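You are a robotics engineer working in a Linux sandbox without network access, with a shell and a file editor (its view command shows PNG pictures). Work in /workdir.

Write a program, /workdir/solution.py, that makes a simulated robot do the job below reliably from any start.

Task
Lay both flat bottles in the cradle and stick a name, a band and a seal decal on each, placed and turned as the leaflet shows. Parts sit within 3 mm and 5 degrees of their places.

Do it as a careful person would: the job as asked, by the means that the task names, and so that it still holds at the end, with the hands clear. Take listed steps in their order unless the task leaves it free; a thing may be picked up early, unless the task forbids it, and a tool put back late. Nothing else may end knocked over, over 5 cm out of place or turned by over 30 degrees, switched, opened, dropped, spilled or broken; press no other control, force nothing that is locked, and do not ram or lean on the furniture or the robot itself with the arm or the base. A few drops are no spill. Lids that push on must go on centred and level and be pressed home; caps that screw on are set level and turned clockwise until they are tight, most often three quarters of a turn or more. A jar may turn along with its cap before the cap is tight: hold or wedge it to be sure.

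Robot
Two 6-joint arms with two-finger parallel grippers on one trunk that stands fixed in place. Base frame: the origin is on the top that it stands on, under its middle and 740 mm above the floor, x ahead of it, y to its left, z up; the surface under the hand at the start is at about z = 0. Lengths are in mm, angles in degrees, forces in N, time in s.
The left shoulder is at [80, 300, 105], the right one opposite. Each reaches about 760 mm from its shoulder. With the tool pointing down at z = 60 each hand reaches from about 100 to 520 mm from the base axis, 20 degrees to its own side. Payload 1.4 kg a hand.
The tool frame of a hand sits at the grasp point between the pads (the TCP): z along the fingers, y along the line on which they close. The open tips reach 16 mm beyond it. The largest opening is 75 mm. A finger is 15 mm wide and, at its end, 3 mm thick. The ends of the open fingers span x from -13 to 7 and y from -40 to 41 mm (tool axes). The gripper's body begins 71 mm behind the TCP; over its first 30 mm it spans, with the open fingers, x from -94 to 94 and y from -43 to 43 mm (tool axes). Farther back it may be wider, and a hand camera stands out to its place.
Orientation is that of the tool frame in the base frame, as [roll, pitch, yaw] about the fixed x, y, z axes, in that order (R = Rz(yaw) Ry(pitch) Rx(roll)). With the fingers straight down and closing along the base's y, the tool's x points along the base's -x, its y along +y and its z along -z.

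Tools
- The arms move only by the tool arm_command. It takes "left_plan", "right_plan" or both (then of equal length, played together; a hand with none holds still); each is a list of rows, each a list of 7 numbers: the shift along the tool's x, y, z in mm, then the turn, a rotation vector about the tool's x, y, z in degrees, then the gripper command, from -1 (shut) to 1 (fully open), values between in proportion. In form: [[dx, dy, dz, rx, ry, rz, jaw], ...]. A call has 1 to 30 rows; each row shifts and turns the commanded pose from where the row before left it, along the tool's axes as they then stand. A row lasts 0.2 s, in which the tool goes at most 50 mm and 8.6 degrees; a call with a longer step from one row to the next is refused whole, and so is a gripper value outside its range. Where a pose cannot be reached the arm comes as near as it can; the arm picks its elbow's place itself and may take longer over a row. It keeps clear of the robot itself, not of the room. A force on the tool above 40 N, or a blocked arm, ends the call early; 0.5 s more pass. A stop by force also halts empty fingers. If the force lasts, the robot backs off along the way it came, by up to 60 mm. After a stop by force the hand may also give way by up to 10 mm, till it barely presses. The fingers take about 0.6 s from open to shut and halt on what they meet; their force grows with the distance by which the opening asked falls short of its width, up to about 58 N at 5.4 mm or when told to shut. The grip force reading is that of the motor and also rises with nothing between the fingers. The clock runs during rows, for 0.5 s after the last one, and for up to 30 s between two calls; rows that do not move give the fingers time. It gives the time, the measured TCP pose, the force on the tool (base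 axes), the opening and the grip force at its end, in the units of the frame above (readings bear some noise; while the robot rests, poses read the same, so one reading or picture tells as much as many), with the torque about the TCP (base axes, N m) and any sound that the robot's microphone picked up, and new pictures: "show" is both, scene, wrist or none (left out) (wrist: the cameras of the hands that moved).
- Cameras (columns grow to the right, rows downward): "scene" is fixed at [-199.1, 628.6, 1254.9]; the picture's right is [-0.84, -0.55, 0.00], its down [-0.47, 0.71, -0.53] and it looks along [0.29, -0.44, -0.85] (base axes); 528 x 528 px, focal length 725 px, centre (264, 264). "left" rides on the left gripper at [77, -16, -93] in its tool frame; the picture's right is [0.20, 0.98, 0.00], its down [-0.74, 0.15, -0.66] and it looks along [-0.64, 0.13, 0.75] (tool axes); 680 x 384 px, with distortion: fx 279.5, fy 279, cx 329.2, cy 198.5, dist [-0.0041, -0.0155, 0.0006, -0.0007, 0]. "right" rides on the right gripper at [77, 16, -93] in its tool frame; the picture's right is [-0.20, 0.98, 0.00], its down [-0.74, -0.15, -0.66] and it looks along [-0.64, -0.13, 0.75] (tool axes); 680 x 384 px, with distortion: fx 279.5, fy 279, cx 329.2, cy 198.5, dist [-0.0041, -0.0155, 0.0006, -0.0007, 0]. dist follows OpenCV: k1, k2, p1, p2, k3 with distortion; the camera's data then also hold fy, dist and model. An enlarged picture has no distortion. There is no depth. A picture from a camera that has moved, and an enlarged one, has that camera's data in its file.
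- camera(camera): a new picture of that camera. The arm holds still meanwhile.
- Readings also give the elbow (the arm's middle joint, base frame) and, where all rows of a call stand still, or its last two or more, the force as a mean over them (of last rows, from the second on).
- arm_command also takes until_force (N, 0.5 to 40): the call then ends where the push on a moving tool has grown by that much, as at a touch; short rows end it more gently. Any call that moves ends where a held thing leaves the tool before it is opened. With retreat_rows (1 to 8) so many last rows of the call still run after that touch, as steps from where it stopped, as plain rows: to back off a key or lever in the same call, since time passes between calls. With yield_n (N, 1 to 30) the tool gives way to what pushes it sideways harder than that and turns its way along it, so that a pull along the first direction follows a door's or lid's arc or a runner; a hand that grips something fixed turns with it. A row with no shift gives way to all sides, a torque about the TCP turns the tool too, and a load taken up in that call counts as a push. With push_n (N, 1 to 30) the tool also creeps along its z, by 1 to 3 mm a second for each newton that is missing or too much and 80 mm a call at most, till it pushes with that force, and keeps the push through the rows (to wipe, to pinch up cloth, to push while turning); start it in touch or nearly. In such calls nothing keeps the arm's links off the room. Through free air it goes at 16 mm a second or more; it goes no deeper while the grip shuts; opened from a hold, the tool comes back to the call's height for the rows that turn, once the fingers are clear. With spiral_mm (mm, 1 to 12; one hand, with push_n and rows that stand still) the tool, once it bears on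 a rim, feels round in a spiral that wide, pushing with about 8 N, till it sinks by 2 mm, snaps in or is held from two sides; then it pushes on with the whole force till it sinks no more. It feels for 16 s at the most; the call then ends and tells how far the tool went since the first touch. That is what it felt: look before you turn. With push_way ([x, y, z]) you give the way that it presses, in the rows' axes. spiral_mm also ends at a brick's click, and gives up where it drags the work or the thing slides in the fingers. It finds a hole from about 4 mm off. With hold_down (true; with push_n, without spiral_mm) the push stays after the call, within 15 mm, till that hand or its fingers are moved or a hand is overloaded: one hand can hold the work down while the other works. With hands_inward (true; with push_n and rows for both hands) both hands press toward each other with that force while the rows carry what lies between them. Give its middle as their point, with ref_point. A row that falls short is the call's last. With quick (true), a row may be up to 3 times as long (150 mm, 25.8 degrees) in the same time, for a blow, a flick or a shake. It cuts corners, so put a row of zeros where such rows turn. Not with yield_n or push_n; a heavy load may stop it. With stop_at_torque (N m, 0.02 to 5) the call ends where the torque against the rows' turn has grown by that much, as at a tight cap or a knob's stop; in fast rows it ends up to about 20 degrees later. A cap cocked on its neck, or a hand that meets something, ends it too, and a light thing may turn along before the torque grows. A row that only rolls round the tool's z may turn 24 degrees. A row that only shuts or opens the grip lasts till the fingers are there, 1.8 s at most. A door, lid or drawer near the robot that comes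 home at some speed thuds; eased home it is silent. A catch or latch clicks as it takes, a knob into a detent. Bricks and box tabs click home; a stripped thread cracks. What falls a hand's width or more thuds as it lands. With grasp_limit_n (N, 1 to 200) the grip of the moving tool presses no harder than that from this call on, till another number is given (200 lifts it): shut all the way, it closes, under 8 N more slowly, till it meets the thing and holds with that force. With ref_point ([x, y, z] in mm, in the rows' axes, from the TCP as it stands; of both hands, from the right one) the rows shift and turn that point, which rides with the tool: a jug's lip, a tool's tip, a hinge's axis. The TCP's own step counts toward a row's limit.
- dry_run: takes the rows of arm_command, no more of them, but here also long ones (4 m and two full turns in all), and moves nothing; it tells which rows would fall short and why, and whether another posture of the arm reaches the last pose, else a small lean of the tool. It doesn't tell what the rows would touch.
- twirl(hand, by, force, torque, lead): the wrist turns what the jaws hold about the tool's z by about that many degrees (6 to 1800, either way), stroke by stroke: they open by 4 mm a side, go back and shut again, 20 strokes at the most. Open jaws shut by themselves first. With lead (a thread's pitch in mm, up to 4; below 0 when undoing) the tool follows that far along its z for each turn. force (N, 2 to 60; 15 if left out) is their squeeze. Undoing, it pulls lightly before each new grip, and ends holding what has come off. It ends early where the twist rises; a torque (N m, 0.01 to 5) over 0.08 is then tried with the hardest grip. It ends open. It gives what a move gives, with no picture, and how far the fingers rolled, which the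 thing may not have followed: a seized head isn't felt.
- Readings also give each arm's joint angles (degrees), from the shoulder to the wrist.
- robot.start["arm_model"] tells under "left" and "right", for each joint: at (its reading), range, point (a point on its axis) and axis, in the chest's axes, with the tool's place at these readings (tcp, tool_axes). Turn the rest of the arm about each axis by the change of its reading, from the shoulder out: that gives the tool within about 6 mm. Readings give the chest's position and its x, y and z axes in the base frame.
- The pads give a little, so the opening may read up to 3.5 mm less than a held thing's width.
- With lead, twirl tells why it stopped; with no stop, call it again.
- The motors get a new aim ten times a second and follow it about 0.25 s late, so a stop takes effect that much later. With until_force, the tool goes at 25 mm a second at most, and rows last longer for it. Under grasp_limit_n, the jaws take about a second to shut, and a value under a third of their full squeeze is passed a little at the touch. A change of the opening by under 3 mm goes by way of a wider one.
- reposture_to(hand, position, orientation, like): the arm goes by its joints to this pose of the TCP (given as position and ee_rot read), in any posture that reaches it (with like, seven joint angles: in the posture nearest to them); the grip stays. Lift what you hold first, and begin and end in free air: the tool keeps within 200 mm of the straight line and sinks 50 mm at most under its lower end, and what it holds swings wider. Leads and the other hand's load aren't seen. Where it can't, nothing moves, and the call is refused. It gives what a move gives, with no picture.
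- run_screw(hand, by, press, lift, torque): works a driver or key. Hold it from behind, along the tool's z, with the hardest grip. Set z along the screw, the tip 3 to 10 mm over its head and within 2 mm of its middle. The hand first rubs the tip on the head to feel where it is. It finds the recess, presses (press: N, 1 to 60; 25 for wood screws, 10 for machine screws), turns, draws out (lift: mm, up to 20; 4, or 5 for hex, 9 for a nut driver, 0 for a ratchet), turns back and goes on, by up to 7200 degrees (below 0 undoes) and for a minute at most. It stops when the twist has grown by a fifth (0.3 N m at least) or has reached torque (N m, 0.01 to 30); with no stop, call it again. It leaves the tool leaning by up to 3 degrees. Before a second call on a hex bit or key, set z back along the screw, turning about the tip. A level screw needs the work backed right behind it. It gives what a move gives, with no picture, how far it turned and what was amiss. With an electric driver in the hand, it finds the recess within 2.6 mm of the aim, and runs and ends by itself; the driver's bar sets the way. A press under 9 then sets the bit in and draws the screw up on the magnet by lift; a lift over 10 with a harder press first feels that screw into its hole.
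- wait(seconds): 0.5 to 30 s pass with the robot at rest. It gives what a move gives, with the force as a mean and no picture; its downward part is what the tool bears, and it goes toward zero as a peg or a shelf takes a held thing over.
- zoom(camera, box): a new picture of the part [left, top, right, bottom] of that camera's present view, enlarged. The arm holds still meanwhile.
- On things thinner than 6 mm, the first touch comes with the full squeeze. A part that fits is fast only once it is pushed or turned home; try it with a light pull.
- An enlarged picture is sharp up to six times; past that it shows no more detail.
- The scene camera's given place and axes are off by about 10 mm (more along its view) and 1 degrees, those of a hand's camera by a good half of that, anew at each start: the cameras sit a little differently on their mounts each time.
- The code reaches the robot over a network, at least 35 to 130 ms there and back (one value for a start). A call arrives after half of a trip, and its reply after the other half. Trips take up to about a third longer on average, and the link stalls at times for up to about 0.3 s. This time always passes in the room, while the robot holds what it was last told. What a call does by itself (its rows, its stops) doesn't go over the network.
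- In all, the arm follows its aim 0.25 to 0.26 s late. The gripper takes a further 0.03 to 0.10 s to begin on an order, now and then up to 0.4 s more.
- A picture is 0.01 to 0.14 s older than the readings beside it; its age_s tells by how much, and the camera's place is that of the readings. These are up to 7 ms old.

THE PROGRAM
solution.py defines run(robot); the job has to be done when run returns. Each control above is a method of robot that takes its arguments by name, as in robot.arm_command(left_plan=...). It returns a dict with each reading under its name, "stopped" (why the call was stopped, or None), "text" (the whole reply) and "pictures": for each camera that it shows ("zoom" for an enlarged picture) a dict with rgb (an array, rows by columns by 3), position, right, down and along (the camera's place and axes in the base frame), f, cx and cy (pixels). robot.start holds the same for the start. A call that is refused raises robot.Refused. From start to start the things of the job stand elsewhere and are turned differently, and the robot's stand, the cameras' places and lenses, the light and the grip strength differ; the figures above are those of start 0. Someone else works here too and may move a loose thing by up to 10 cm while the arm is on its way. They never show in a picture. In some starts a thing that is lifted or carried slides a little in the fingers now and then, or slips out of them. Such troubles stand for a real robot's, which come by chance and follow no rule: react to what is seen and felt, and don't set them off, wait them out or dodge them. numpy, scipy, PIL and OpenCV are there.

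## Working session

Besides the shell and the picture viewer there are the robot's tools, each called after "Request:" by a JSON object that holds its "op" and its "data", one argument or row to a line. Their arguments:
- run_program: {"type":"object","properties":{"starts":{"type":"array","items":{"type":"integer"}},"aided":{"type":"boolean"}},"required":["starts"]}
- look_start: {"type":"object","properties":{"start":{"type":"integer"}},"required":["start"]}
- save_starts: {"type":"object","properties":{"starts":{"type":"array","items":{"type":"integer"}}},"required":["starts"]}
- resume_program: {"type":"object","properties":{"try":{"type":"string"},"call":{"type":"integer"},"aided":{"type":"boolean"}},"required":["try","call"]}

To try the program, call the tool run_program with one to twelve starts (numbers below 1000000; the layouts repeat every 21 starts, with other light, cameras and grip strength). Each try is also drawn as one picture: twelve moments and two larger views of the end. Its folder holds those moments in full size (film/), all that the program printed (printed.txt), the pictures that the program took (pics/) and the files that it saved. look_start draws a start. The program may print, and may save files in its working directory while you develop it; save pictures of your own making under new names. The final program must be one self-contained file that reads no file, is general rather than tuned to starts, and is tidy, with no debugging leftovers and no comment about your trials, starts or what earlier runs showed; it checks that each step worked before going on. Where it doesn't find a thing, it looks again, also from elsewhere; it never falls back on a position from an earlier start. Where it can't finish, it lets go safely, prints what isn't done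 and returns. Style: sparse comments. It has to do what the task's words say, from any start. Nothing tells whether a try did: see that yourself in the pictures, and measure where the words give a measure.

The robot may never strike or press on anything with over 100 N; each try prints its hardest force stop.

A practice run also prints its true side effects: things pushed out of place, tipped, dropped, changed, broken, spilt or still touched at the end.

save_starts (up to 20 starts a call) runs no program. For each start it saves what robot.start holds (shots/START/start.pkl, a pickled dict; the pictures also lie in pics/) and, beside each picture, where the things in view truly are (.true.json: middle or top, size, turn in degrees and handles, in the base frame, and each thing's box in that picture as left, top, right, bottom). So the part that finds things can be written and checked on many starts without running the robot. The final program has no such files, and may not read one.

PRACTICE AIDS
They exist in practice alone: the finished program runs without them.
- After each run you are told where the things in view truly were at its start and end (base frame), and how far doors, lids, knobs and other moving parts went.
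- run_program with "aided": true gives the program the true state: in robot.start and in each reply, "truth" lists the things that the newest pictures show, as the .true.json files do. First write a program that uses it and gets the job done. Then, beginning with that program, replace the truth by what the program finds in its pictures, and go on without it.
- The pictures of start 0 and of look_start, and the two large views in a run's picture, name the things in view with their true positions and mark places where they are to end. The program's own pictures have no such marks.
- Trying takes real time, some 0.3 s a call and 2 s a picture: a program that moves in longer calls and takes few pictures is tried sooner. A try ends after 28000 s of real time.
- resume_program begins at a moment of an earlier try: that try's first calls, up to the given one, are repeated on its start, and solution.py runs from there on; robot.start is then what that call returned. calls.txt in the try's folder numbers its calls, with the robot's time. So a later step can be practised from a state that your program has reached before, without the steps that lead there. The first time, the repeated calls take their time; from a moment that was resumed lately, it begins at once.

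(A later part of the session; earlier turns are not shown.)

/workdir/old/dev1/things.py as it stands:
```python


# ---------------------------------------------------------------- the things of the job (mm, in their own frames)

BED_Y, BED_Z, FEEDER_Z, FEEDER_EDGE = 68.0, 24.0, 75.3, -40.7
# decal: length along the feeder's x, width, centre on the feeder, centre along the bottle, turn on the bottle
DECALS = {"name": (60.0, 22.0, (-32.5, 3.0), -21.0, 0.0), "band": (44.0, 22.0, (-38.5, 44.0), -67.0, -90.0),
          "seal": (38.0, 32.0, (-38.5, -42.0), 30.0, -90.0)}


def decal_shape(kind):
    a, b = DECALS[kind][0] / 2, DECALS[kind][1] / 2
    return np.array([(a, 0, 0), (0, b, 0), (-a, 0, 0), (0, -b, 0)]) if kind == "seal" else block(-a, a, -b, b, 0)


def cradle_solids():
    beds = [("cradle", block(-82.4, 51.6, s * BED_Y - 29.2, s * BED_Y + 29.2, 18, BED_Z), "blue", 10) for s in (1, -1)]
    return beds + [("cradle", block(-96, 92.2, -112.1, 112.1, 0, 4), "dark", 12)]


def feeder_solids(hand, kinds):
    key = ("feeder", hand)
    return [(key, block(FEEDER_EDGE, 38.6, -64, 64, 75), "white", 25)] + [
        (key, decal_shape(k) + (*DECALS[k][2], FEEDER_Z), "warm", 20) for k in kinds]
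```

```bash
cd /workdir && cat dev/things.py dev/prints.py
```

```text
# ---------------------------------------------------------------- the things of the job (mm, in their own frames)

Solid = namedtuple("Solid", "key corners colour least cut", defaults=[-1e9])
Decal = namedtuple("Decal", "length width on_feeder along turn flap steepest")

CRADLE = ("cradle",)
THINGS = [CRADLE] + [(kind, side) for kind in ("feeder", "bottle") for side in SIDE]
BED_Y, BED_Z, SEAT_X, SEAT_Z, BOTTLE_TOP = 68.0, 24.0, 3.2, 26.0, 34.0
LINER_Z, FEEDER_EDGE = 75.0, -40.7
DECALS = {"name": Decal(60.0, 22.0, (-32.5, 3.0), -21.0, 0.0, 20.0, 70),
          "band": Decal(44.0, 22.0, (-38.5, 44.0), -67.0, -90.0, 14.7, 55),
          "seal": Decal(38.0, 32.0, (-38.5, -42.0), 30.0, -90.0, 12.7, 55)}
FINGER = np.array([(5, 0, 16), (5, 1.8, 16), (-7, 2, 16), (-7, 0, 16),
                   (7, 0, -6), (7, 5.1, -6), (-19.4, 5.8, -6), (-19.4, -1.3, -6)])
# cuts across the bottle's body: place along it, half width, half height, radius of the corners
BOTTLE_CUTS = [(-87, 25.4, 13.7, 4.5), (-86, 28.1, 16.3, 6.2), (-84, 28.6, 17, 6.8), (51.3, 28.6, 17, 6.8),
               (55, 26.8, 16, 4), (59.7, 21.5, 14.8, 4), (61, 14.3, 13.9, 4)]


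def bottle_shape(cuts=BOTTLE_CUTS):
    turns = np.radians([0, 30, 60, 90])
    return np.array([(x, s * (w - r + r * math.cos(a)), 17 + t * (h - r + r * math.sin(a)))
                     for x, w, h, r in cuts for a in turns for s in (1, -1) for t in (1, -1)])


BOTTLE = bottle_shape()


def decal_shape(kind):
    a, b = DECALS[kind].length / 2, DECALS[kind].width / 2
    return np.array([(a, 0, 0), (0, b, 0), (-a, 0, 0), (0, -b, 0)]) if kind == "seal" else block(-a, a, -b, b, 0)


def finger_solids(hand, gap):
    return [Solid(("fingers", hand), (FINGER + (0, gap / 2, 0)) * (1, s, 1), "dark", 10, -3.0) for s in (1, -1)]


def cradle_solids(free):
    beds = [Solid(CRADLE, block(-82.4, 51.6, -29.2, 29.2, 18, BED_Z) + (0, SIDE[s] * BED_Y, 0), "blue", 10) for s in free]
    return beds + [Solid(CRADLE, block(-96, 92.2, -112.1, 112.1, 0, 4), "dark", 12)]


def feeder_solids(key, stock):
    return [Solid(key, block(FEEDER_EDGE, 38.6, -64, 64, LINER_Z), "white", 25)] + [
        Solid(key, apply(T, decal_shape(kind)), "warm", 20) for kind, T in stock if kind != "seal"]


def screens_of(key):
    """Boxes just inside a thing, which hide what lies behind it."""
    here = np.eye(4)
    if key[0] == "feeder":
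        return [box(here, (-38, -63, 0), (37, 63, 73))]
    if key[0] != "cradle":
        return [box(here, (-85, -26, 2), (50, 26, 32))]
    guides = [box(here, (x - 9, y - 4, 0), (x + 9, y + 4, 42)) for x in (40, -72) for y in (102, 34, -34, -102)]
    return guides + [box(here, (-92, y - 23, 0), (-85, y + 23, 42)) for y in (BED_Y, -BED_Y)]


# ---------------------------------------------------------------- finding things in a plan view

CELL = 3.0
PLAN = np.stack(np.meshgrid(np.arange(-30, 600, CELL), np.arange(-660, 660, CELL), indexing="ij"), -1)


def plan_view(view, camera, z):
    """How much each cell of a level plane looks red, blue, white or warm: 0 to 1, and where it is in sight."""
    Q = apply(inv(camera), np.dstack([PLAN, np.full(PLAN.shape[:2], z)]))
    uv = view.pixel(Q)
    seen = view.inside(uv) & ((Q[..., :2] ** 2).sum(2) < 2.4 * Q[..., 2] ** 2) & (Q[..., 2] > 0)
    seen &= sample(view.mask, uv) < 0.5
    r, g, b = np.moveaxis(sample(cv2.GaussianBlur(view.rgb.astype(np.float32), (0, 0), 0.9), uv), 2, 0)
    pale = np.minimum(np.minimum(r, g), b)
    near = seen & (PLAN[..., 0] < 380) & (np.abs(PLAN[..., 1]) < 540) & (np.maximum(r, b) < 1.6 * pale)
    table = np.percentile(pale[near], 55) if near.sum() > 200 else 110.0
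    looks = {"red": ((r - np.maximum(g, b)) / (r + 20) - 0.22) / 0.15,
             "blue": ((b - np.maximum(r, g)) / (b + 15) - 0.2) / 0.15,
             "white": (pale / table - 1.15) / 0.25, "warm": ((r - b) / (r + 20) - 0.2) / 0.15}
    return {name: np.clip(v, 0, 1).astype(np.float32) for name, v in looks.items()}, seen


def pattern(kind, stock=()):
    """Level of a thing's top, and rectangles (x0, x1, y0, y1) that must (+) or must not (-) have a look."""
    if kind == "bottle":
        return 24.0, [("red", -1, (-97, 71, -40, 40)), ("red", 1, (-87, 61, -30, 30))]
    if kind == "cradle":
        return BED_Z, [("blue", w, (-82 - e, 52 + e, y - 29 - e, y + 29 + e)) for y in (BED_Y, -BED_Y)
                       for w, e in ((-1, 10), (1, 0))]
    if kind == "leaflet":
        return 2.0, [("white", -1, (-24, 12, -240, 240)), ("white", 1, (0, 18, -210, 210))]
    parts = [("white", -1, (-51, 49, -74, 74)), ("white", 1, (-41, 39, -64, 64))]
    for kind, T in stock:
        corners = apply(T, decal_shape(kind) * (0.5 if kind == "seal" else 1))
        bounds = (corners[:, 0].min(), corners[:, 0].max(), corners[:, 1].min(), corners[:, 1].max())
        parts += [("white", -2, bounds)] if kind == "seal" else [("white", 0, bounds), ("warm", 2, bounds)]
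    return LINER_Z, parts


def best_match(plans, parts, yaws, region):
    """Place (x, y, yaw) where the pattern fits best, and how well, from 0 to 1 for a whole and flawless one."""
    n = int(max(math.hypot(max(map(abs, r[:2])), max(map(abs, r[2:]))) for *_, r in parts) / CELL) + 1
    u, v = np.meshgrid(*[np.arange(-n, n + 1) * CELL] * 2, indexing="ij")
    count = np.maximum(sum(seen for _, seen in plans), 1)
    signs = {name: (sum((2 * looks[name] - 1) * seen for looks, seen in plans) / count).astype(np.float32)
             for name, *_ in parts}
    best = (-1.0, None)
    for yaw in yaws:
        c, s = math.cos(math.radians(yaw)), math.sin(math.radians(yaw))
        x, y = c * u + s * v, c * v - s * u
        kernels = {name: np.zeros(u.shape, np.float32) for name in signs}
        for name, weight, (x0, x1, y0, y1) in parts:
            kernels[name][(x >= x0) & (x <= x1) & (y >= y0) & (y <= y1)] = weight
        score = sum(cv2.filter2D(signs[name], -1, k, borderType=cv2.BORDER_CONSTANT) for name, k in kernels.items())
        score = np.where(region, score, -1e9) / sum(np.abs(k).sum() for k in kernels.values())
        i = np.unravel_index(np.argmax(score), score.shape)
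        best = max(best, (float(score[i]), (*PLAN[i], yaw)), key=lambda b: b[0])
    return best


# ---------------------------------------------------------------- finding a decal by its gold print

FINE = 3.0  # cells to the mm


def cells(a, b):
    x, y = np.meshgrid(np.arange(-round(a * FINE), round(a * FINE) + 1), np.arange(-round(b * FINE), round(b * FINE) + 1))
    return np.dstack([x, y, 0 * x]) / FINE


def within(kind, p, margin):
    a, b = DECALS[kind].length / 2, DECALS[kind].width / 2
    x, y = np.abs(p[..., 0]), np.abs(p[..., 1])
    return (x * b + y * a - a * b) / math.hypot(a, b) < margin if kind == "seal" else np.maximum(x - a, y - b) < margin


def relief(img):
    return cv2.GaussianBlur(img, (0, 0), 0.35 * FINE) - cv2.GaussianBlur(img, (0, 0), 1.8 * FINE)


def gold_at(view, T, p):
    """The gold in a picture at points of a frame, and which of them are in sight."""
    uv = view.pixel(apply(T, p))
    return sample(colour_map(view, "gold"), uv), view.inside(uv) & (sample(view.mask, uv) < 0.5)


class Print:
    """A decal's look, taken from a picture in which its pose T is known."""

    def __init__(self, kind, view, T):
        self.kind, self.p = kind, cells(DECALS[kind].length / 2 + 3, DECALS[kind].width / 2 + 3)
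        gold, seen = gold_at(view, T, self.p)
        inside = within(kind, self.p, 0.2)
        self.look = relief(gold * inside)
        self.quality = float(self.look[within(kind, self.p, -1)].std() * seen[inside].all())
        keep("print", 128 + 4 * self.look)

    def find(self, view, T, reach=9.0, held=False):
        """How well the print is seen near the pose T, its (x, y, turn) there, and the height of a held one's fold.

        Of a held decal the far third lies flat, the middle third rises to the fold, and the flap doesn't count."""
        d = DECALS[self.kind]
        used = within(self.kind, self.p, 2) & (self.p[..., 0] > (1.5 - d.flap / 2 if held else -99))
        rise = np.clip(0.5 - self.p[..., :1] / d.flap, 0, 1.2) * (0, 0, held)
        field = cells(self.p[-1, -1, 0] + reach, self.p[-1, -1, 1] + reach)
        look, best = (self.look * used).astype(np.float32), (0.0, np.zeros(4))
        for turn in np.arange(-1.6 * reach, 1.7 * reach, 2.4):
            gold, seen = gold_at(view, T @ flat_pose(0, 0, turn), field)
            img = relief(gold) * seen
            power = cv2.matchTemplate(img * img, used.astype(np.float32), cv2.TM_CCORR) + 0.5 * used.sum()
            score = cv2.matchTemplate(img, look, cv2.TM_CCORR) / np.sqrt(power * (look ** 2).sum())
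            j, i = np.unravel_index(np.argmax(score), score.shape)
            if score[j, i] > best[0]:
                shift = rot("z", turn)[:2, :2] @ (np.array([i, j]) / FINE - reach)
                best = float(score[j, i]), np.r_[shift, turn, 1.0]

        def misfit(v):
            gold, seen = gold_at(view, T @ flat_pose(*v[:3]), self.p + rise * v[3])
            img = (relief(gold) * seen)[used]
            return np.r_[img / (np.linalg.norm(img) + 1e-6) - look[used] / np.linalg.norm(look), 0.04 * (v[3] - 1)]

        if best[0] < 0.25:
            return best[0], np.zeros(3), 0.0
        v = best[1]
        for _ in range(8):
            J = np.array([(misfit(v + e) - misfit(v - e)) / 0.3 for e in 0.15 * np.eye(4)]).T
            v = v - np.clip(1.5 * np.linalg.lstsq(J, misfit(v), rcond=None)[0], -1, 1)
            v[3] = max(v[3], -0.3)
        keep("match", np.vstack([128 + 4 * relief(gold_at(view, T @ flat_pose(*v[:3]), self.p + rise * v[3])[0]), 128 + 4 * look]))
        return float(1 - (misfit(v)[:-1] ** 2).sum() / 2), v[:3], float(v[3])
```

```bash
cd /workdir && cat dev/belief.py dev/move.py
```

```text
# ---------------------------------------------------------------- where things and hands truly are

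Fit = namedtuple("Fit", "x P hits surprise")
MASSES = [(1, (0, 0, 130), 1.3), (2, (-50, 0, 125), 1.0), (3, (-40, 0, 60), 0.45), (4, (0, 0, 0), 0.4),
          (5, (5, 0, 85), 0.7)]


def gravity_torque(hand, q):
    F, s = link_frames(hand, q), SIDE[hand]
    axes = [-s * F[0][:3, 2], F[1][:3, 1], F[2][:3, 1], F[3][:3, 1], -s * F[4][:3, 0], -s * F[5][:3, 2]]
    torque = np.zeros(6)
    for k, centre, mass in MASSES:
        p = apply(F[k], centre)
        for j in range(k + 1):
            d = p - F[j][:3, 3]
            torque[j] += 0.00981 * mass * (d[0] * axes[j][1] - d[1] * axes[j][0])
    return torque


class Stance:
    """An arm as its motors read it; `lag` is command less reading."""

    def __init__(self, hand, q, lag=np.zeros(6), gap=75.0):
        self.hand, self.q, self.gap = hand, q, gap
        self.load, self.push = gravity_torque(hand, q), np.tanh(lag / 0.2)


class Belief:
    """Kalman filter over the arms' errors, the cameras' mounts and the places of things."""

    def __init__(self, mounts):
        self.mounts, self.at, self.rest, self.known = mounts, {}, {}, set()
        self.x, self.P, self.prior = np.zeros(0), np.zeros((0, 0)), np.zeros(0)
        for h in SIDE:
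            self.set((h, "base"), (4, 4, 4, 0.9, 0.9, 0.9))
            self.set((h, "joint"), (1.2, 0.8, 1.0, 1.3, 1.3, 1.3))
            self.set((h, "sag"), (0.01, 0.06, 0.08, 0.3, 0.4, 0.4), (0, 0.06, 0.05, 0.4, 0.4, 0.4))
            self.set((h, "play"), (0.06,) * 6, (-0.14, -0.05, -0.04, -0.06, -0.05, -0.07))
            self.set((h, "mount"), (4, 4, 11, 0.6, 0.6, 0.6))
            self.set((h, "now"), (0.1,) * 6)

    def set(self, key, sigma, value=0.0):
        if key not in self.at:
            n = len(self.x)
            self.at[key] = np.arange(n, n + len(sigma))
            self.x, self.P, self.prior = (np.pad(a, (0, len(sigma))) for a in (self.x, self.P, self.prior))
        i = self.at[key]
        self.x[i], self.P[i], self.P[:, i] = value, 0, 0
        self.P[i, i], self.prior[i] = np.square(sigma), sigma if key[0] in SIDE else 30
        self.known.add(key)

    def doubt(self, keep):
        """Keeps only this share of what the pictures have told, before they are gone through again."""
        P = np.linalg.inv(keep * np.linalg.inv(self.P) + (1 - keep) * np.diag(self.prior ** -2))
        self.P = (P + P.T) / 2

    def forget(self, key):
        """The states stay in place, unused until the thing is set anew."""
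        self.known.discard(key)

    def loosen(self, key, sigma):
        i = self.at[key]
        self.P[i, i] += np.square(sigma)

    def moved(self, hand, degrees):
        """The part of an arm's error that no model covers fades as the arm moves."""
        i, keep = self.at[hand, "now"], math.exp(-degrees / 25) * 0.9
        self.x[i] *= keep
        self.P[i] *= keep
        self.P[:, i] *= keep
        self.P[i, i] += 0.1 ** 2 * (1 - keep ** 2)

    def base(self, hand, x):
        foot = pose(None, (60, 300 * SIDE[hand], 0))
        return foot @ twist(x[self.at[hand, "base"]]) @ inv(foot)

    def bias(self, st, x):
        part = {k: x[self.at[st.hand, k]] for k in ("joint", "sag", "play", "now")}
        return part["joint"] + part["now"] + part["sag"] * st.load + part["play"] * st.push

    def tool(self, st, x=None):
        x = self.x if x is None else x
        return self.base(st.hand, x) @ forward(st.hand, st.q + self.bias(st, x))

    def joints(self, hand, T, lag=np.zeros(6)):
        """Readings at which the tool is truly at T."""
        q = inverse(hand, inv(self.base(hand, self.x)) @ T)
        return None if q is None else q - self.bias(Stance(hand, q, lag), self.x)

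    def mount(self, hand, x=None):
        return self.mounts[hand] @ twist((self.x if x is None else x)[self.at[hand, "mount"]])

    def camera(self, view, x=None):
        return self.tool(view.stance, x) @ self.mount(view.stance.hand, x)

    def thing(self, key, x=None):
        """A lying thing's pose in the room; a held one's pose in the tool's frame."""
        v = (self.x if x is None else x)[self.at[key]]
        return self.rest[key] @ twist(v) if key[0] == "held" else flat_pose(*v, self.rest.get(key, 0.0))

    def seen_from(self, view, key, x=None):
        x = self.x if x is None else x
        if key[0] in ("fingers", "held"):
            T = inv(self.mount(key[1], x))
            return T @ self.thing(key, x) if key[0] == "held" else T
        return inv(self.camera(view, x)) @ self.thing(key, x)

    def slope(self, view, key):
        """How a thing's pose in the camera's frame changes with the state."""
        parts = [key] if key in self.at else []
        parts += [(view.stance.hand, k) for k in ("mount", "base", "joint", "sag", "play", "now")]
        J, back = np.zeros((6, len(self.x))), inv(self.seen_from(view, key))
        for i in np.concatenate([self.at[k] for k in parts]):
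            x = self.x.copy()
            x[i] += 0.01
            D = self.seen_from(view, key, x) @ back
            J[:, i] = np.r_[D[:3, 3], D[2, 1], D[0, 2], D[1, 0]] / 0.01
        return J

    def attach(self, view, key):
        """A thing that was just placed by a picture shares the error of that picture's camera."""
        J, i = self.slope(view, key), self.at[key]
        weight = np.c_[np.eye(3), np.cross(np.eye(3), self.seen_from(view, key)[:3, 3]).T]
        weight = np.r_[weight, np.c_[np.zeros((3, 3)), 60 * np.eye(3)]]
        own, F = weight @ J[:, i], np.eye(len(self.x))
        J[:, i] = 0
        F[i] -= np.linalg.lstsq(own, weight @ J, rcond=None)[0]
        self.P = F @ self.P @ F.T

    def covered(self, view, Q, x=None):
        """Which points, given in the camera's frame, are hidden by fingers, arms or things."""
        boxes = [(self.seen_from(view, key, x) @ T, half) for key, (T, half) in view.screens]
        balls = np.c_[apply(inv(self.camera(view, x)), view.balls[:, :3]), view.balls[:, 3]]
        return (sample(view.mask, view.pixel(Q)) > 0.5) | behind_boxes(Q, boxes) | behind_balls(Q, balls)

    def contours(self, view, solids, x):
        """For each solid, the points of its outline that should be in sight."""
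        out = []
        for solid in solids:
            T = self.seen_from(view, solid.key, x)
            p, normal = outline(view, T, solid.corners)
            ok = p[:, 2] > solid.cut
            if solid.key[0] != "fingers" and len(p):
                ok &= ~self.covered(view, apply(T, p), x)
            if ok.any():
                out.append((solid, p[ok], normal[ok], view.pixel(apply(T, p[ok]))))
        return out

    def gradient(self, view, key, p, normal, x, slopes):
        Q = apply(self.seen_from(view, key, x), p)
        g = np.c_[normal, -(normal * Q[:, :2]).sum(1) / Q[:, 2]] * view.f[0] / Q[:, 2:]
        return view.pixel(Q), np.c_[g, np.cross(Q, g)] @ slopes[key]

    def search(self, view, solids, slopes):
        """Tries out the few ways in which the picture is most uncertain; gives the best state and its roughness."""
        parts = self.contours(view, solids, self.x)
        if sum(len(p) for _, p, _, _ in parts) < 12:
            return self.x, 0.0
        J = np.concatenate([np.stack([self.gradient(view, s.key, p, n * 0 + e, self.x, slopes)[1] for e in np.eye(2)], 1)
                            for s, p, n, _ in parts])
        root = np.linalg.cholesky(self.P)
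        U, S, Vt = np.linalg.svd(J.reshape(-1, len(self.x)) @ root, full_matrices=False)
        spread = S / math.sqrt(len(J))
        n = min(int((spread > 2).sum()), 4)
        if not n:
            return self.x, 3 * spread[0]
        step = max(2.5, (np.prod(6.6 * spread[:n]) / 30000) ** (1 / n))
        z = np.stack(np.meshgrid(*[np.arange(-int(3.3 * s / step), int(3.3 * s / step) + 1) * step / s
                                   for s in spread[:n]]), -1).reshape(-1, n)
        z = z[(z ** 2).sum(1) < 11].astype(np.float32)
        modes, score, k = (U[:, :n] * S[:n]).reshape(-1, 2, n).astype(np.float32), -0.4 * (z ** 2).sum(1), 0
        every = len(J) // 160 + 1
        for solid, p, normal, uv in parts:
            at = uv[::every].astype(np.float32) + np.einsum("nij,hj->hni", modes[k:k + len(p):every], z)
            fall = -(sample(colour_slope(view, solid.colour, 0.6 * step), at) * normal[::every]).sum(2)
            score += np.clip(fall / (2 * solid.least), -0.3, 1).sum(1)
            k += len(p)
        return self.x + root @ Vt[:n].T @ z[np.argmax(score)], 1.5 * step + 3 * spread[n]

    def fit(self, view, solids):
        """State and covariance that agree with the picture, and for each thing how many of its edge points did."""
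        slopes = {k: self.slope(view, k) for k in {s.key for s in solids}}
        x, reach = self.search(view, solids, slopes)
        grain = max(1.0, view.f[0] / 400)
        x, reach, info = x.copy(), np.clip(reach, 4 * grain, 14 * grain), np.linalg.inv(self.P)
        while True:
            found, hits = [], {}
            for solid, p, normal, uv in self.contours(view, solids, x):
                offset, steep = find_edges(colour_map(view, solid.colour), uv, normal, reach, solid.least)
                good = steep > 0
                found.append((solid.key, p[good], normal[good], (uv + normal * offset[:, None])[good], len(p)))
            for scale in (reach / 2.5, reach / 4, reach / 5):
                H, pull, hits = info.copy(), info @ (x - self.x), {}
                for key, p, normal, edge, tried in found:
                    uv, J = self.gradient(view, key, p, normal, x, slopes)
                    r = ((uv - edge) * normal).sum(1)
                    w = 1 / (1 + (r / scale) ** 2) ** 1.5 / (2.5 * scale) ** 2
                    H += J.T @ (J * w[:, None])
                    pull += J.T @ (w * r)
                    hits[key] = hits.get(key, 0) + np.array([(np.abs(r) < 1.1 * grain).sum(), tried])
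                x -= np.linalg.solve(H, pull)
            if reach <= 2.5 * grain:
                P = np.linalg.inv(H)
                return Fit(x, (P + P.T) / 2, hits, float((x - self.x) @ info @ (x - self.x)))
            reach = max(2.5 * grain, reach * 0.6)


# ---------------------------------------------------------------- moving the arms

TIP = np.array([-1.0, 0.0, 16.0])
SLACK = np.array([0.17, 0.38, 0.58, 0.6, 0.35, 0.29])  # how far each joint trails its command
DROOP = np.array([0.0, -0.05, -0.04, 0.0, 0.0, 0.0])
STIFFNESS = np.array([80.0, 80.0, 80.0, 10.0, 10.0, 10.0])  # N m per radian
JOINT_SETS = [list(c) for n in (1, 2, 3, 4, 6) for c in itertools.combinations(range(6), n)]


class Trouble(Exception):
    pass


def read_pose(reply, hand):
    R = Rotation.from_euler("xyz", reply[hand + "_ee_rot"], degrees=True).as_matrix()
    return pose(R, reply[hand + "_position"])


def read_joints(reply, hand):
    q = np.delete(np.array(reply[hand + "_joint angles"], float), 2)
    solved = inverse(hand, read_pose(reply, hand))
    return q if solved is None or np.abs(solved - q).max() > 0.5 else (q + solved) / 2


def tip_error(now, goal):
    turn = untwist(pose(goal[:3, :3] @ now[:3, :3].T))[3:]
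    return np.r_[apply(goal, TIP) - apply(now, TIP), turn]


def shifted(T, x=0.0, y=0.0, z=0.0):
    return pose(None, (x, y, z)) @ T


class Arms:
    """Keeps track of both arms' commands and brings the tools to true poses."""

    def __init__(self, robot):
        self.robot, self.reply = robot, robot.start
        self.cmd = {h: self.q(h) for h in SIDE}
        self.gap = {h: self.opening(h) for h in SIDE}
        self.adrift = set(SIDE)
        self.lens = {h: View(robot.start["pictures"][h]) for h in SIDE}
        self.belief = Belief({h: inv(read_pose(self.reply, h)) @ self.lens[h].told for h in SIDE})

    def q(self, h):
        return read_joints(self.reply, h)

    def opening(self, h):
        return self.reply[h + "_finger_gap"]

    def stance(self, h):
        return Stance(h, self.q(h), self.cmd[h] - self.q(h), self.opening(h))

    def tool(self, h):
        return self.belief.tool(self.stance(h))

    def rows(self, h, start, plan, gaps):
        """Rows as the robot rounds them, and the command that they truly lead to."""
        aim, rows = forward(h, start), []
        for q, gap in zip(plan, gaps):
            v = untwist(inv(aim) @ forward(h, q))
            v = np.r_[v[:3].round(1), v[3:].round(2)]
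            aim = aim @ twist(v)
            rows.append([*map(float, v), float(min(1.0, gap / 37.5 - 1))])
        end = inverse(h, aim)
        return rows, plan[-1] if end is None or np.abs(end - plan[-1]).max() > 0.5 else end

    def send(self, h, plan, gaps=None, **options):
        """Plays joint commands, one a row; tells whether the arm went through with them."""
        gaps = [self.gap[h]] * len(plan) if gaps is None else gaps
        before, done = self.q(h), True
        for k in range(0, len(plan), 30):
            rows, self.cmd[h] = self.rows(h, self.cmd[h], plan[k:k + 30], gaps[k:k + 30])
            self.reply = self.robot.arm_command(**{h + "_plan": rows}, **options)
            self.gap[h] = gaps[k + len(rows) - 1]
            if self.reply["stopped"] or "out of reach" in self.reply["text"]:
                note("stopped:", self.reply["stopped"] or self.reply["text"].split("out of reach")[-1][40:150].replace("\n", " "))
                self.cmd[h], done = self.q(h), False
                self.adrift.add(h)
                break
        self.belief.moved(h, np.abs(self.q(h) - before).max())
        return done

    def grip(self, h, gap, **options):
        self.send(h, [self.cmd[h]], [gap], **options)

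    def resync(self, h):
        """Rows are relative, so after a stop the command is set anew as an absolute pose."""
        T = forward(h, self.cmd[h])
        position, angles = T[:3, 3].round(), Rotation.from_matrix(T[:3, :3]).as_euler("xyz", degrees=True).round(1)
        q = inverse(h, pose(Rotation.from_euler("xyz", angles, degrees=True).as_matrix(), position))
        if q is None:
            return
        try:
            self.reply = self.robot.reposture_to(hand=h, position=position.tolist(), orientation=angles.tolist(),
                                                 like=np.insert(q, 2, 0).tolist())
            self.cmd[h] = q
            self.adrift.discard(h)
        except self.robot.Refused:
            pass

    def follow(self, h, way, mm=35.0):
        """Goes along a path that is straight in the joints."""
        plan = []
        for a, b in zip(way, way[1:]):
            n = int(np.abs(b - a).max() / 8) + 1
            while True:
                qs = [a + (b - a) * k / n for k in range(1, n + 1)]
                steps = np.array(self.rows(h, a, qs, [0] * n)[0])
                if (np.linalg.norm(steps[:, :3], axis=1).max() < mm
                        and np.linalg.norm(steps[:, 3:6], axis=1).max() < 8.2):
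                    break
                n += 1
            plan += qs
        done = self.send(h, plan + plan[-1:])
        if done and h in self.adrift:
            self.resync(h)
        return done

    def glide(self, h, targets, mm=5.0, gaps=None, **options):
        """Goes in straight lines through true poses, each joint led by its slack. Gaps: one for each pose."""
        A, at, cmd, plan = self.tool(h), self.q(h), self.cmd[h], []
        for T in targets:
            v = untwist(inv(A) @ T)
            n = 1 if gaps else int(max(np.linalg.norm(v[:3]) / mm, np.linalg.norm(v[3:]) / 4)) + 1
            for k in range(1, n + 1):
                q = self.belief.joints(h, A @ twist(v * k / n), cmd - at)
                if joint_room(q) < 0.3 or np.abs(q - at).max() > 25:
                    raise Trouble("a pose is out of reach")
                moving = np.abs(q - at) > 0.15
                cmd = np.where(moving, q + np.sign(q - at) * SLACK + DROOP, cmd)
                at = np.where(moving, q, at)
                plan.append(np.clip(cmd, LIMITS[:, 0] + 0.3, LIMITS[:, 1] - 0.3))
            A = T
        if gaps:
            return self.send(h, plan + plan[-1:], [self.gap[h], *gaps], **options)
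        return self.send(h, plan + plan[-1:], **options)

    def settle(self, h, T, tol=0.9, tries=8):
        """Nudges as few joints as will do, since each one moves in small jerks. Gives the tip's distance."""
        weight = np.array([1, 1, 1, 0.55, 0.55, 0.55])
        for left in range(tries, -1, -1):
            miss = tip_error(self.tool(h), T)
            off = np.linalg.norm(miss[:3])
            if not left or off > 15 or (off < tol and np.linalg.norm(miss[3:]) < 1.5):
                note("  settle", tries - left, miss.round(1))
                return off
            q, best = self.q(h), (np.inf, None)
            J = np.array([tip_error(forward(h, q), forward(h, q + e * 0.01)) * 100 * weight for e in np.eye(6)]).T
            for joints in JOINT_SETS:
                A, step = J[:, joints], np.zeros(6)
                step[joints] = np.linalg.solve(A.T @ A + 0.05 * np.eye(len(joints)), A.T @ (miss * weight))
                cost = np.sum((J @ step - miss * weight) ** 2) + 0.13 ** 2 * np.sum(A ** 2)
                if cost < best[0] and np.abs(step[joints]).min() > 0.12 and joint_room(q + step) > 1.1:
                    best = cost, step
            if best[1] is None:
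                return off
            step, lag = best[1], self.cmd[h] - q - DROOP
            lead = np.maximum(SLACK, np.sign(step) * lag - 0.5 * np.abs(step)) * np.sign(step)
            cmd = q + DROOP + np.where(step != 0, step + lead, np.clip(lag, -0.6 * SLACK, 0.6 * SLACK))
            if not self.send(h, [cmd, cmd]):
                return off

    def bear(self, h, newtons):
        """Presses the fingertips straight down where they stand. Gives the force felt."""
        q = self.q(h)
        sink = np.array([tip_error(forward(h, q + e * 0.01), forward(h, q))[2] * 100 for e in np.eye(6)])
        give = np.degrees(np.degrees(sink * newtons / 1000) / STIFFNESS)
        give = np.clip(q + give + np.tanh(give / 0.3) * SLACK, LIMITS[:, 0] + 0.3, LIMITS[:, 1] - 0.3) - q
        n = int(np.abs(give).max() / 2) + 3
        self.send(h, [q + give * min(k / n, 1) for k in range(1, n + 4)])
        note("  bear", self.reply[h + "_ft_force"], tip_error(forward(h, q), forward(h, self.q(h))).round(1))
        return self.reply[h + "_ft_force"][2]

    def ease(self, h):
        q, give = self.q(h), self.cmd[h] - self.q(h)
        n = int(np.abs(give).max() / 2) + 3
        self.send(h, [q + give * k / n for k in range(n - 1, -1, -1)])

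    def reach(self, h, T, mm=5.0, tol=0.9, tries=8):
        if not self.glide(h, [T], mm):
            raise Trouble("the %s arm was stopped" % h)
        return self.settle(h, T, tol, tries)
```

```bash
cd /workdir && cat dev/eyes.py dev/plan.py dev/scout.py
```

```text
# ---------------------------------------------------------------- looking

class Eyes(Arms):
    """Finds the things and keeps the belief up to date."""

    def __init__(self, robot):
        super().__init__(robot)
        self.slots = {(kind, side): (side, flat_pose(*d.on_feeder, 0, LINER_Z + 0.3))
                      for kind, d in DECALS.items() for side in SIDE}
        self.holding, self.leaflet, self.rng = {}, None, np.random.default_rng(0)

    def things(self, h=None):
        return [k for k in THINGS + [("held", h)] if k in self.belief.known]

    def solids(self, key):
        if key == CRADLE:
            return cradle_solids([side for side in SIDE if not self.belief.rest.get(("bottle", side))])
        if key[0] == "feeder":
            return feeder_solids(key, self.stock(key[1]))
        return [Solid(key, BOTTLE, "red", 18, 16 if key[0] == "bottle" and self.belief.rest[key] else -1)]

    def stock(self, side):
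        return [(kind, T) for (kind, _), (feeder, T) in self.slots.items() if feeder == side]

    def seat(self, side):
        return self.belief.thing(CRADLE) @ pose(None, (SEAT_X, SIDE[side] * BED_Y, SEAT_Z))

    def body(self, h):
        return arm_balls(h, self.q(h), hand_balls(h, self.opening(h)))

    def shoot(self, h, points=None):
        """A picture from a hand's camera; an enlarged one of the points, if there are any."""
        if points is None:
            picture = self.robot.camera(camera=h)["pictures"][h]
        else:
            lens = self.lens[h]
            uv = lens.pixel(apply(inv(self.tool(h) @ self.belief.mount(h)), points))
            size = lens.size * np.clip((np.ptp(uv, axis=0) / lens.size).max(), 0.25, 0.9)
            corner = np.clip((uv.min(0) + uv.max(0) - size) / 2, 0, lens.size - size)
            picture = self.robot.zoom(camera=h, box=[int(v) for v in (*corner, *(corner + size))])["pictures"]["zoom"]
        view = View(picture, self.stance(h))
        view.balls = np.r_[MAST, self.body(OTHER[h]), self.body(h)[:12]]
        return self.prepare(view)

    def prepare(self, view):
        h = view.stance.hand
        view.mask = finger_mask(view, self.belief.mount(h), view.stance.gap)
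        view.screens = [(key, b) for key in self.things(h) for b in screens_of(key)]
        return view

    def accept(self, fit):
        self.belief.x, self.belief.P = fit.x, fit.P

    def find_fingers(self, views):
        """The camera's place on the hand, from the fingers' outline against the brighter backgrounds."""
        h, view = views[0].stance.hand, copy.copy(views[0])
        grey = np.sort([v.rgb.mean(2) for v in views], 0)[-2].astype(np.float32)
        view.maps = {"dark": -cv2.GaussianBlur(np.minimum(grey, np.median(grey[:190])), (0, 0), 0.6)}
        fit = self.belief.fit(view, finger_solids(h, view.stance.gap))
        good, tried = fit.hits.get(("fingers", h), (0, 1))
        note("fingers", h, good, tried, fit.x[self.belief.at[h, "mount"]])
        if good > 0.7 * tried:
            self.accept(fit)
        return good > 0.7 * tried

    def update(self, view, keys=None):
        """Fits the known things to a picture. Gives those that were confirmed and those that were missed."""
        keys, missed = self.things(view.stance.hand) if keys is None else keys, set()
        for key in keys:
            self.belief.loosen(key, 0.04)
        while keys:
            fit = self.belief.fit(view, [s for key in keys for s in self.solids(key)])
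            share = {key: good / tried for key, (good, tried) in fit.hits.items() if tried >= 12}
            note("  fit", {k: v.tolist() for k, v in fit.hits.items()}, round(fit.surprise, 1))
            if not share:
                break
            worst = min(share, key=share.get)
            if share[worst] > 0.3 and fit.surprise < 45:
                if sum(good for good, _ in fit.hits.values()) < 25:
                    break
                self.accept(fit)
                return {key for key, (good, _) in fit.hits.items() if good >= 25}, missed
            keys = [key for key in share if key != worst]
            missed.add(worst)
        return set(), missed

    def region(self, key):
        x, y = PLAN[..., 0], PLAN[..., 1]
        region = (x > 40) & (x < 460)
        if key != CRADLE:
            middle = self.belief.thing(CRADLE)[1, 3] if CRADLE in self.belief.known else 0.0
            region &= SIDE[key[1]] * (y - middle) > 20
        for other in self.things():
            if other != key and other[0] == key[0]:
                region &= np.linalg.norm(PLAN - self.belief.thing(other)[:2, 3], axis=2) > 70
        return region

    def guesses(self, view, key):
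        """Places (x, y, yaw, level) where a thing may be, going by the colours in a picture."""
        z, parts = pattern(key[0], self.stock(key[-1]))
        plan = plan_view(view, self.belief.camera(view), z)
        yaws = range(-180, 180, 5) if key[0] == "feeder" and len(parts) > 2 else range(-90, 90, 5)
        score, (x, y, yaw) = best_match([plan], parts, yaws, self.region(key))
        places = [(x, y, yaw, 0.0)] if score > 0.55 else []
        if key[0] == "bottle" and places:
            places.append((*((x, y) - 26 * rot("z", yaw)[:2, 0]), wrap(yaw + 180), 0.0))
        if key[0] == "bottle" and CRADLE in self.belief.known:
            seat = self.seat(key[1])
            places.append((*seat[:2, 3], yaw_of(seat), SEAT_Z))
        return places

    def detect(self, view, key):
        """Looks for a thing anywhere in the picture, and takes it into the belief if its edges bear that out."""
        before, best = self.belief, (0.55, self.belief)
        view.screens = [s for s in view.screens if s[0] != key]
        for *place, level in self.guesses(view, key):
            self.belief = copy.deepcopy(before)
            self.belief.set(key, (3.5, 3.5, 2.5), place)
            self.belief.rest[key] = level
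            if not level:
                self.belief.attach(view, key)
            fit = self.belief.fit(view, self.solids(key))
            good, tried = fit.hits.get(key, (0, 1))
            share = good / tried - 0.06 * (key[0] == "bottle" and abs(place[2]) > 90)
            note("  detect", key, np.array(place), level, good, tried, fit.x[self.belief.at[key]])
            if good >= 40 and share > best[0]:
                self.accept(fit)
                best = share, self.belief
        self.belief = best[1]
        self.prepare(view)

    def find_leaflet(self, views):
        z, parts = pattern("leaflet")
        plans = [plan_view(v, self.belief.camera(v), z) for v in views]
        score, place = best_match(plans, parts, range(-30, 31, 3), PLAN[..., 0] > 300)
        note("leaflet", round(score, 2), place)
        self.leaflet = flat_pose(*place) if score > 0.4 else None


# ---------------------------------------------------------------- choosing grips

Pinch = namedtuple("Pinch", "hand flip skew pick lay")
Grasp = namedtuple("Grasp", "hand flip lean along")
PARK = np.array([-50, -15, 85, 70, 90, 0.0])
HOVER, DEPTH, BITE = 42.0, 7.0, 13.5
FINGER_EDGES = np.array([(x, y, z) for z in range(16, -36, -6) for y in (0, 2 + (16 - z) * 0.17)
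                         for x in (6, -7 - (16 - z) * 0.6 - max(-6 - z, 0) * 0.3)])


def patch(T, a, b, z=30.0):
    return apply(T, [(i * a, j * b, z) for i in np.linspace(-1, 1, 5) for j in np.linspace(-1, 1, 5)])


def parked_balls(hand):
    return arm_balls(hand, PARK, hand_balls(hand, 75))


def finger_points(gap):
    return np.concatenate([(FINGER_EDGES + (0, gap / 2, 0)) * (1, s, 1) for s in (1, -1)])


def pinch_pose(frame, pinch, pitch, x, z, gap):
    """Tool pose with the lower finger's tip at (x, z) of a frame whose x runs along the decal, away from the hand."""
    R = rot("y", pitch) @ np.array([[0, 0, 1], [1, 0, 0], [0, 1, 0]]) @ rot("y", pinch.skew) @ rot("z", 180 * pinch.flip)
    return frame @ pose(R, (x, 0, z) + rot("y", pitch)[:, 2] * gap / 2 - R @ TIP)


def fold_frame(T, kind):
    """From a decal's middle to the line along which its pinched flap folds up."""
    return T @ pose(None, (DECALS[kind].flap - DECALS[kind].length / 2, 0, 0))


def ray(pitch):
    return np.array([-math.cos(math.radians(pitch)), math.sin(math.radians(pitch))])


def pinch_depth(kind, pitch, skew):
    """Opening for the scoop, and how far the flap's end reaches past the middle of the fingertips."""
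    flap, (back, up), corner = DECALS[kind].flap, ray(pitch), 6 * abs(math.sin(math.radians(skew)))
    depth = min(DEPTH, flap - 3.5 - corner, (-2 * flap * math.sin(math.radians(pitch - 10)) * back - 2) / up - corner)
    return ((depth + corner) * up + 2) / -back, depth


def scoop_path(kind, pitch, skew):
    """Openings, and places of the lower fingertip from behind the flap's end until the flap is ready to be pinched.

    The jaws shut in bites, each from the last place, since one long stroke would shove the decal along. They meet
    a little above the fold, so that they lift it instead of driving it into the liner."""
    flap, (gap, depth) = DECALS[kind].flap, pinch_depth(kind, pitch, skew)
    gaps = np.linspace(gap, 0, math.ceil(gap / BITE) + 1)
    raised = pitch - math.degrees(math.asin((gaps[-2] / 2 - 1.5) / flap))
    way = [flap * ray(raised * t) - depth * ray(pitch) for t in np.linspace(0, 1, 5)]
    return gaps, [way[0] - (6, 0), *way]


def fold_path(kind, pitch, stand):
    """Places of the fingertips from where the held decal lies flat up to where only its far end touches.

    From the third on, the decal is too steep for its glue to take."""
    third, way = DECALS[kind].flap, [stand * ray(pitch)]
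    for far, drag in zip((0, *np.linspace(18, pitch, 4)), (0, 0, 1.5, 3.5, 6)):
        way.append((2 * third + drag, 0) + third * (ray(far) + ray((pitch + 2 * far) / 3)) + way[0])
    return way


def skim_height(pitch, skew):
    """Height of the lower fingertip's inner edge as the finger just clears a surface."""
    back, up = ray(pitch)
    return 0.3 - 2 * back + 6 * abs(math.sin(math.radians(skew))) * up


class Planner(Eyes):
    """Knows the room and chooses how to hold things."""

    def boxes(self, without=None):
        thing, here, out = self.belief.thing, np.eye(4), []
        out.append(box(here, (480, -700, 0), (700, 700, 72)))
        if self.leaflet is None:
            out.append(box(pose(rot("y", 27), (345, 0, 0)), (0, -420, -20), (100, 420, 300)))
        else:
            out.append(box(self.leaflet @ pose(rot("y", 27)), (0, -214, -20), (100, 214, 300)))
        if any(key not in self.belief.known and key != without for key in THINGS):
            out.append(box(here, (60, -600, 0), (480, 600, 78)))
        for key in self.things():
            if key == CRADLE:
                out.append(box(thing(key), (-96, -112, 0), (92, 112, BED_Z)))
                out.append(box(thing(key), (138, -60, 0), (162, 60, 56)))
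                out += [box(thing(key), (x0, -112, 0), (x1, 112, 44)) for x0, x1 in ((-93, -62), (30, 80))]
            elif key == without:
                continue
            elif key[0] == "feeder":
                out.append(box(thing(key), (FEEDER_EDGE, -66, 0), (41, 66, LINER_Z)))
                out += [box(self.on_feeder(decal), (-DECALS[decal[0]].length / 2, -11, -1), (0, 11, 0.5))
                        for decal, (side, _) in self.slots.items() if side == key[1] and decal != without]
            else:
                out.append(box(thing(key), (-87, -29, 0), (87, 29, BOTTLE_TOP)))
        return out

    def space(self, h, gap=None, without=None, other=None):
        tool = hand_balls(h, self.gap[h] if gap is None else gap)
        if h in self.holding:
            tool, without = np.r_[self.holding[h][1], tool], self.holding[h][0]
        other = self.body(OTHER[h]) + (0, 0, 0, 15) if other is None else other
        B = self.belief
        return Space(h, self.boxes(without), other, tool, B.base(h, B.x), B.bias(self.stance(h), B.x))

    def on_feeder(self, decal):
        side, T = self.slots[decal]
        return self.belief.thing(("feeder", side)) @ T

    def on_bottle(self, decal):
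        d = DECALS[decal[0]]
        return self.belief.thing(("bottle", decal[1])) @ flat_pose(d.along, 0, d.turn, BOTTLE_TOP + 0.15)

    def strain(self, h, steps, without=None):
        """How awkward the worst of some (pose, gap) is for the arm: 0 if easy, None if out of the question."""
        parked, worst, spaces = parked_balls(OTHER[h]), 0.0, {}
        qs = [self.belief.joints(h, T) for T, _ in steps]
        if min(map(joint_room, qs)) < 1.8:
            return None
        for q, (T, gap) in zip(qs, steps):
            if gap not in spaces:
                spaces[gap] = self.space(h, gap, without, parked)
            room, robot = spaces[gap].room_gaps(q)[:-N_TIP].min(), spaces[gap].robot_gaps(q).min()
            fingers = spaces[gap].distance(apply(T, finger_points(gap))).min()
            if room < 6 or robot < 11 or fingers < 0.4:
                return None
            worst = max(worst, max(20 - room, 0) + max(28 - robot, 0) + 2 * max(8 - joint_room(q), 0))
        return worst

    def best_pitch(self, decal, pinch, place, picking, limit=np.inf):
        """The least awkward pitch at which to take a decal from a place or to lay it there, and its cost."""
        kind, best = decal[0], (limit, None)
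        for pitch in sorted(range(30, DECALS[kind].steepest + 1 if picking else 91, 5), key=lambda p: abs(p - 48)):
            price, (gap, depth) = 0.02 * (pitch - 48) ** 2, pinch_depth(kind, pitch, pinch.skew)
            flap = DECALS[kind].flap
            stand = flap - pinch_depth(kind, 50, pinch.skew)[1]
            flat = stand * ray(pitch)
            if picking:
                way = scoop_path(kind, pitch, pinch.skew)[1]
                tips = [(tip, gap) for tip in (way[0] + 22 * ray(pitch), way[0], way[1], way[-1])]
                tips += [(flat, 0), (flat + (0, DECALS[kind].length * 0.8), 0)]
                price += 4 * max(6 - depth - 3 * abs(math.sin(math.radians(pinch.skew))), 0) ** 2
                price += 15 * (pitch == DECALS[kind].steepest)
            else:
                skim = (-flap - 4, skim_height(pitch, pinch.skew))
                tips = [(flat, 0), (fold_path(kind, pitch, stand)[-1] + (0, 20), 0), (skim, 12)]
            if price < best[0] and (depth > 1 or not picking):
                steps = [(pinch_pose(fold_frame(place, kind), pinch, pitch, *tip, gap), gap) for tip, gap in tips]
                strain = self.strain(pinch.hand, steps, decal)
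                if strain is not None and price + strain < best[0]:
                    best = price + strain, pitch
        return best

    def supposing(self, key, T, question, *arguments):
        """The answer to a question if a thing stood at T."""
        i = self.belief.at[key]
        kept, self.belief.x[i] = self.belief.x[i], (*T[:2, 3], yaw_of(T))
        answer = question(*arguments)
        self.belief.x[i] = kept
        return answer

    def ways_to_lay(self, decal):
        """Pinches that would do at the bottle with the decal's feeder out of the way, and the least they cost."""
        options, feeder = [], ("feeder", self.slots[decal][0])
        for h, flip, skew in itertools.product(SIDE, (0, 1), range(-45, 46, 15)):
            pinch, extra = Pinch(h, flip, skew, 0, 0), 0.35 * abs(skew) + 3 * (h != decal[1])
            cost, pitch = self.supposing(feeder, flat_pose(-999, 0, 0), self.best_pitch, decal, pinch,
                                         self.on_bottle(decal), False)
            if pitch is not None:
                options.append((cost + extra, extra, pinch))
        return sorted(options)

    def choose_pinch(self, decal, lays, limit=np.inf):
        best = (limit, None)
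        for least, extra, pinch in lays:
            cost, pick = self.best_pitch(decal, pinch, self.on_feeder(decal), True, best[0] - least)
            if pick is not None:
                more, lay = self.best_pitch(decal, pinch, self.on_bottle(decal), False, best[0] - cost - extra)
                if lay is not None:
                    best = cost + more + extra, pinch._replace(pick=pick, lay=lay)
        return best

    def grasp_pose(self, bottle, grasp):
        R = rot("y", 180 + grasp.lean) @ rot("z", 180 * grasp.flip)
        return bottle @ pose(R, (grasp.along, 0, 22.5))

    def grasp_strain(self, key, bottle, grasp):
        T = self.grasp_pose(bottle, grasp)
        return self.strain(grasp.hand, [(T, 75), (shifted(T, z=HOVER), 75)], key)

    def choose_grasp(self, key, goal):
        options = []
        for h, flip, lean, along in itertools.product(SIDE, (0, 1), range(-36, 37, 9), (-10, -30, 8)):
            grasp = Grasp(h, flip, lean, along)
            cost = 0.25 * abs(lean) + 0.5 * abs(along + 10) + 4 * flip + 3 * (h != key[1])
            for place in (self.belief.thing(key), goal):
                strain = self.grasp_strain(key, place, grasp)
                if strain is None:
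                    break
                cost += strain
            else:
                options.append((cost, grasp))
        return sorted(options)

    def viewpoint(self, h, points, dist, steep=50, away=(), busy=()):
        """Joints from which the hand's camera has the points in sight, if possible not from the places `away`.

        The other arm is parked or else `busy`, filling these sets of balls in turn; the picture is due at the first."""
        mount, lens, middle, options = self.belief.mount(h), self.lens[h], points.mean(0), []
        mask, now, rng = finger_mask(lens, mount, self.gap[h], 4), self.q(h), self.rng
        for _ in range(6000 if busy else 3000):
            tilt, far = rng.uniform(0, steep), rng.uniform(0.85, 1.5 if busy else 1.3)
            D = rot("z", rng.uniform(0, 360)) @ rot("y", 180 - tilt)
            R = D @ rot("z", rng.uniform(0, 360)) @ rot("x", rng.uniform(-25, 8)) @ rot("y", rng.uniform(-22, 22))
            C = pose(R, middle - D[:, 2] * far * dist)
            q = inverse(h, C @ inv(mount))
            if joint_room(q) > 4:
                uv = lens.pixel(apply(inv(C), points))
                seen = lens.inside(uv, 12) & (sample(mask, uv) < 0.5)
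                if busy:
                    seen &= ~behind_balls(points - C[:3, 3], busy[0] - (*C[:3, 3], 0))
                crowd = sum(max(0.0, 1 - np.linalg.norm(C[:3, 3] - p) / (0.6 * dist)) for p in away)
                effort = 0.7 * tilt + 0.1 * np.abs(q - now).max() + 40 * abs(far - 1) + 80 * crowd
                options.append(((400 if busy else 150) * (1 - seen.mean()) + effort, C))
        space = self.space(h, other=np.concatenate(busy) + (0, 0, 0, 22) if busy else parked_balls(OTHER[h]))
        for cost, C in sorted(options, key=lambda o: o[0]):
            q = self.belief.joints(h, C @ inv(mount))
            if joint_room(q) > 3 and space.clearance(q) > 24:
                return cost, h, q
        return np.inf, h, None

    def lookout(self, decal, h, poses, away):
        """Joints from which the free hand sees the bottle and the decal's far part while hand h lays it."""
        d, tool = DECALS[decal[0]], hand_balls(h, 6)
        busy = [arm_balls(h, self.belief.joints(h, T), tool) for T in poses]
        part = patch(self.on_bottle(decal) @ pose(None, (d.flap / 2 + 4, 0, 0)), d.flap - 4, 11, 0)
        return self.viewpoint(OTHER[h], np.r_[part, part, self.extent(("bottle", decal[1]))], 200, 55, away, busy)

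    def extent(self, key):
        size = {"cradle": (85, 100, BED_Z), "feeder": (55, 66, LINER_Z), "bottle": (92, 34, BOTTLE_TOP)}[key[0]]
        return patch(self.belief.thing(key), *size)


# ---------------------------------------------------------------- going about and looking round

def area(x, y, a=130, b=130):
    return patch(flat_pose(x, y, 0), a, b)


class Scout(Planner):
    """Moves the arms through the room, one at a time, and finds the things."""

    def travel(self, h, goal, alone=True):
        if alone:
            self.park(OTHER[h])
        if h in self.adrift:
            self.cmd[h] = self.q(h)
        for margin in (22.0, 12.0):
            way = self.space(h).path(self.cmd[h], goal, margin)
            if way is not None:
                if not self.follow(h, way):
                    raise Trouble("the %s arm was stopped on its way" % h)
                return
        raise Trouble("there is no free way for the %s arm" % h)

    def travel_to(self, h, T):
        q = self.belief.joints(h, T)
        if joint_room(q) < 0.5:
            raise Trouble("a pose is out of reach")
        self.travel(h, q)

    def park(self, h):
        if np.abs(self.q(h) - PARK).max() > 5:
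            self.travel(h, PARK, False)

    def look_at(self, points, dist, hands=SIDE, steep=50, away=()):
        options = [self.viewpoint(h, points, dist, steep, away) for h in hands]
        _, h, q = min(options, key=lambda o: o[0] + 15 * (np.abs(self.q(o[1]) - PARK).max() < 5))
        if q is None:
            raise Trouble("there is no place to look from")
        self.travel(h, q)
        return self.shoot(h)

    def scan(self, view, keys=THINGS):
        self.update(self.prepare(view))
        for key in keys:
            if key not in self.belief.known:
                self.detect(view, key)

    def replay(self, views):
        for view in views:
            self.belief.moved(view.stance.hand, 90)
            self.scan(view)

    def survey(self):
        for h in SIDE:
            self.follow(h, [self.cmd[h], np.array([self.cmd[h][0], -12, 93, 83, 90, 0])])
            self.park(h)
        views = {}
        for h, s in SIDE.items():
            areas = [area(160, 470 * s, 110, 70), area(280, 380 * s), area(250, 200 * s), area(230, 30 * s, 150)]
            views[h] = [self.look_at(points, 330, [h]) for points in areas]
            while not self.find_fingers(views[h]):
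                if len(views[h]) > 7:
                    raise Trouble("the %s fingers can't be made out" % h)
                views[h].append(self.look_at(area(280, self.rng.uniform(100, 450) * s, 60, 60), 260, [h]))
            self.replay(views[h][::-1])
        self.find_leaflet(views["left"] + views["right"])
        for key in THINGS:
            if key not in self.belief.known:
                self.search(key)
        for h in ("right", "left"):
            places = []
            for _ in range(2):
                views[h].append(self.look_at(self.extent(CRADLE), 230, [h], away=places))
                self.update(views[h][-1])
                places.append(views[h][-1].told[:3, 3])
        self.belief.doubt(0.08)
        for h in ("right", "left"):
            self.find_fingers(views[h])
            self.replay(views[h])

    def search(self, key, near=None):
        self.belief.forget(key)
        s = SIDE.get(key[-1], 0)
        areas = [area(270, 350 * s), area(160, 470 * s, 110, 90), area(240, 180 * s), area(340, 480 * s), area(200, 40 * s)]
        places = []
        for points in ([] if near is None else [area(*near)]) + areas * 2:
            view = self.look_at(points, 330, away=places)
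            self.scan(view, [key])
            if key in self.belief.known:
                return view
            places.append(view.told[:3, 3])
        raise Trouble("the %s can't be found" % " ".join(key[::-1]))

    def locate(self, key, hands=SIDE, away=()):
        """Takes a close look at a thing, and looks for it anew if it isn't where it was."""
        for _ in range(3):
            if key not in self.belief.known:
                self.search(key)
            view = self.look_at(self.extent(key), 200, hands, 40, away)
            if self.confirm(view, key):
                return view
            away = [*away, view.told[:3, 3]]
            if key not in self.belief.known:
                self.search(key, self.belief.thing(key)[:2, 3])
        raise Trouble("the %s can't be made out" % " ".join(key[::-1]))

    def confirm(self, view, key):
        found, missed = self.update(view)
        if key in missed and key != CRADLE:
            self.belief.forget(key)
            self.detect(view, key)
        return key in found

    def expect(self, h, key):
        """A look on the way to a thing. A thing that has moved ends the step; a poor view of it doesn't."""
        view, before = self.shoot(h), self.belief.thing(key)
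        if key in self.update(view)[1]:
            self.detect(view, key)
            if np.any(np.array(apart(before, self.belief.thing(key))) > 5):
                raise Trouble("the %s has moved" % key[0])
            return False
        return True
```

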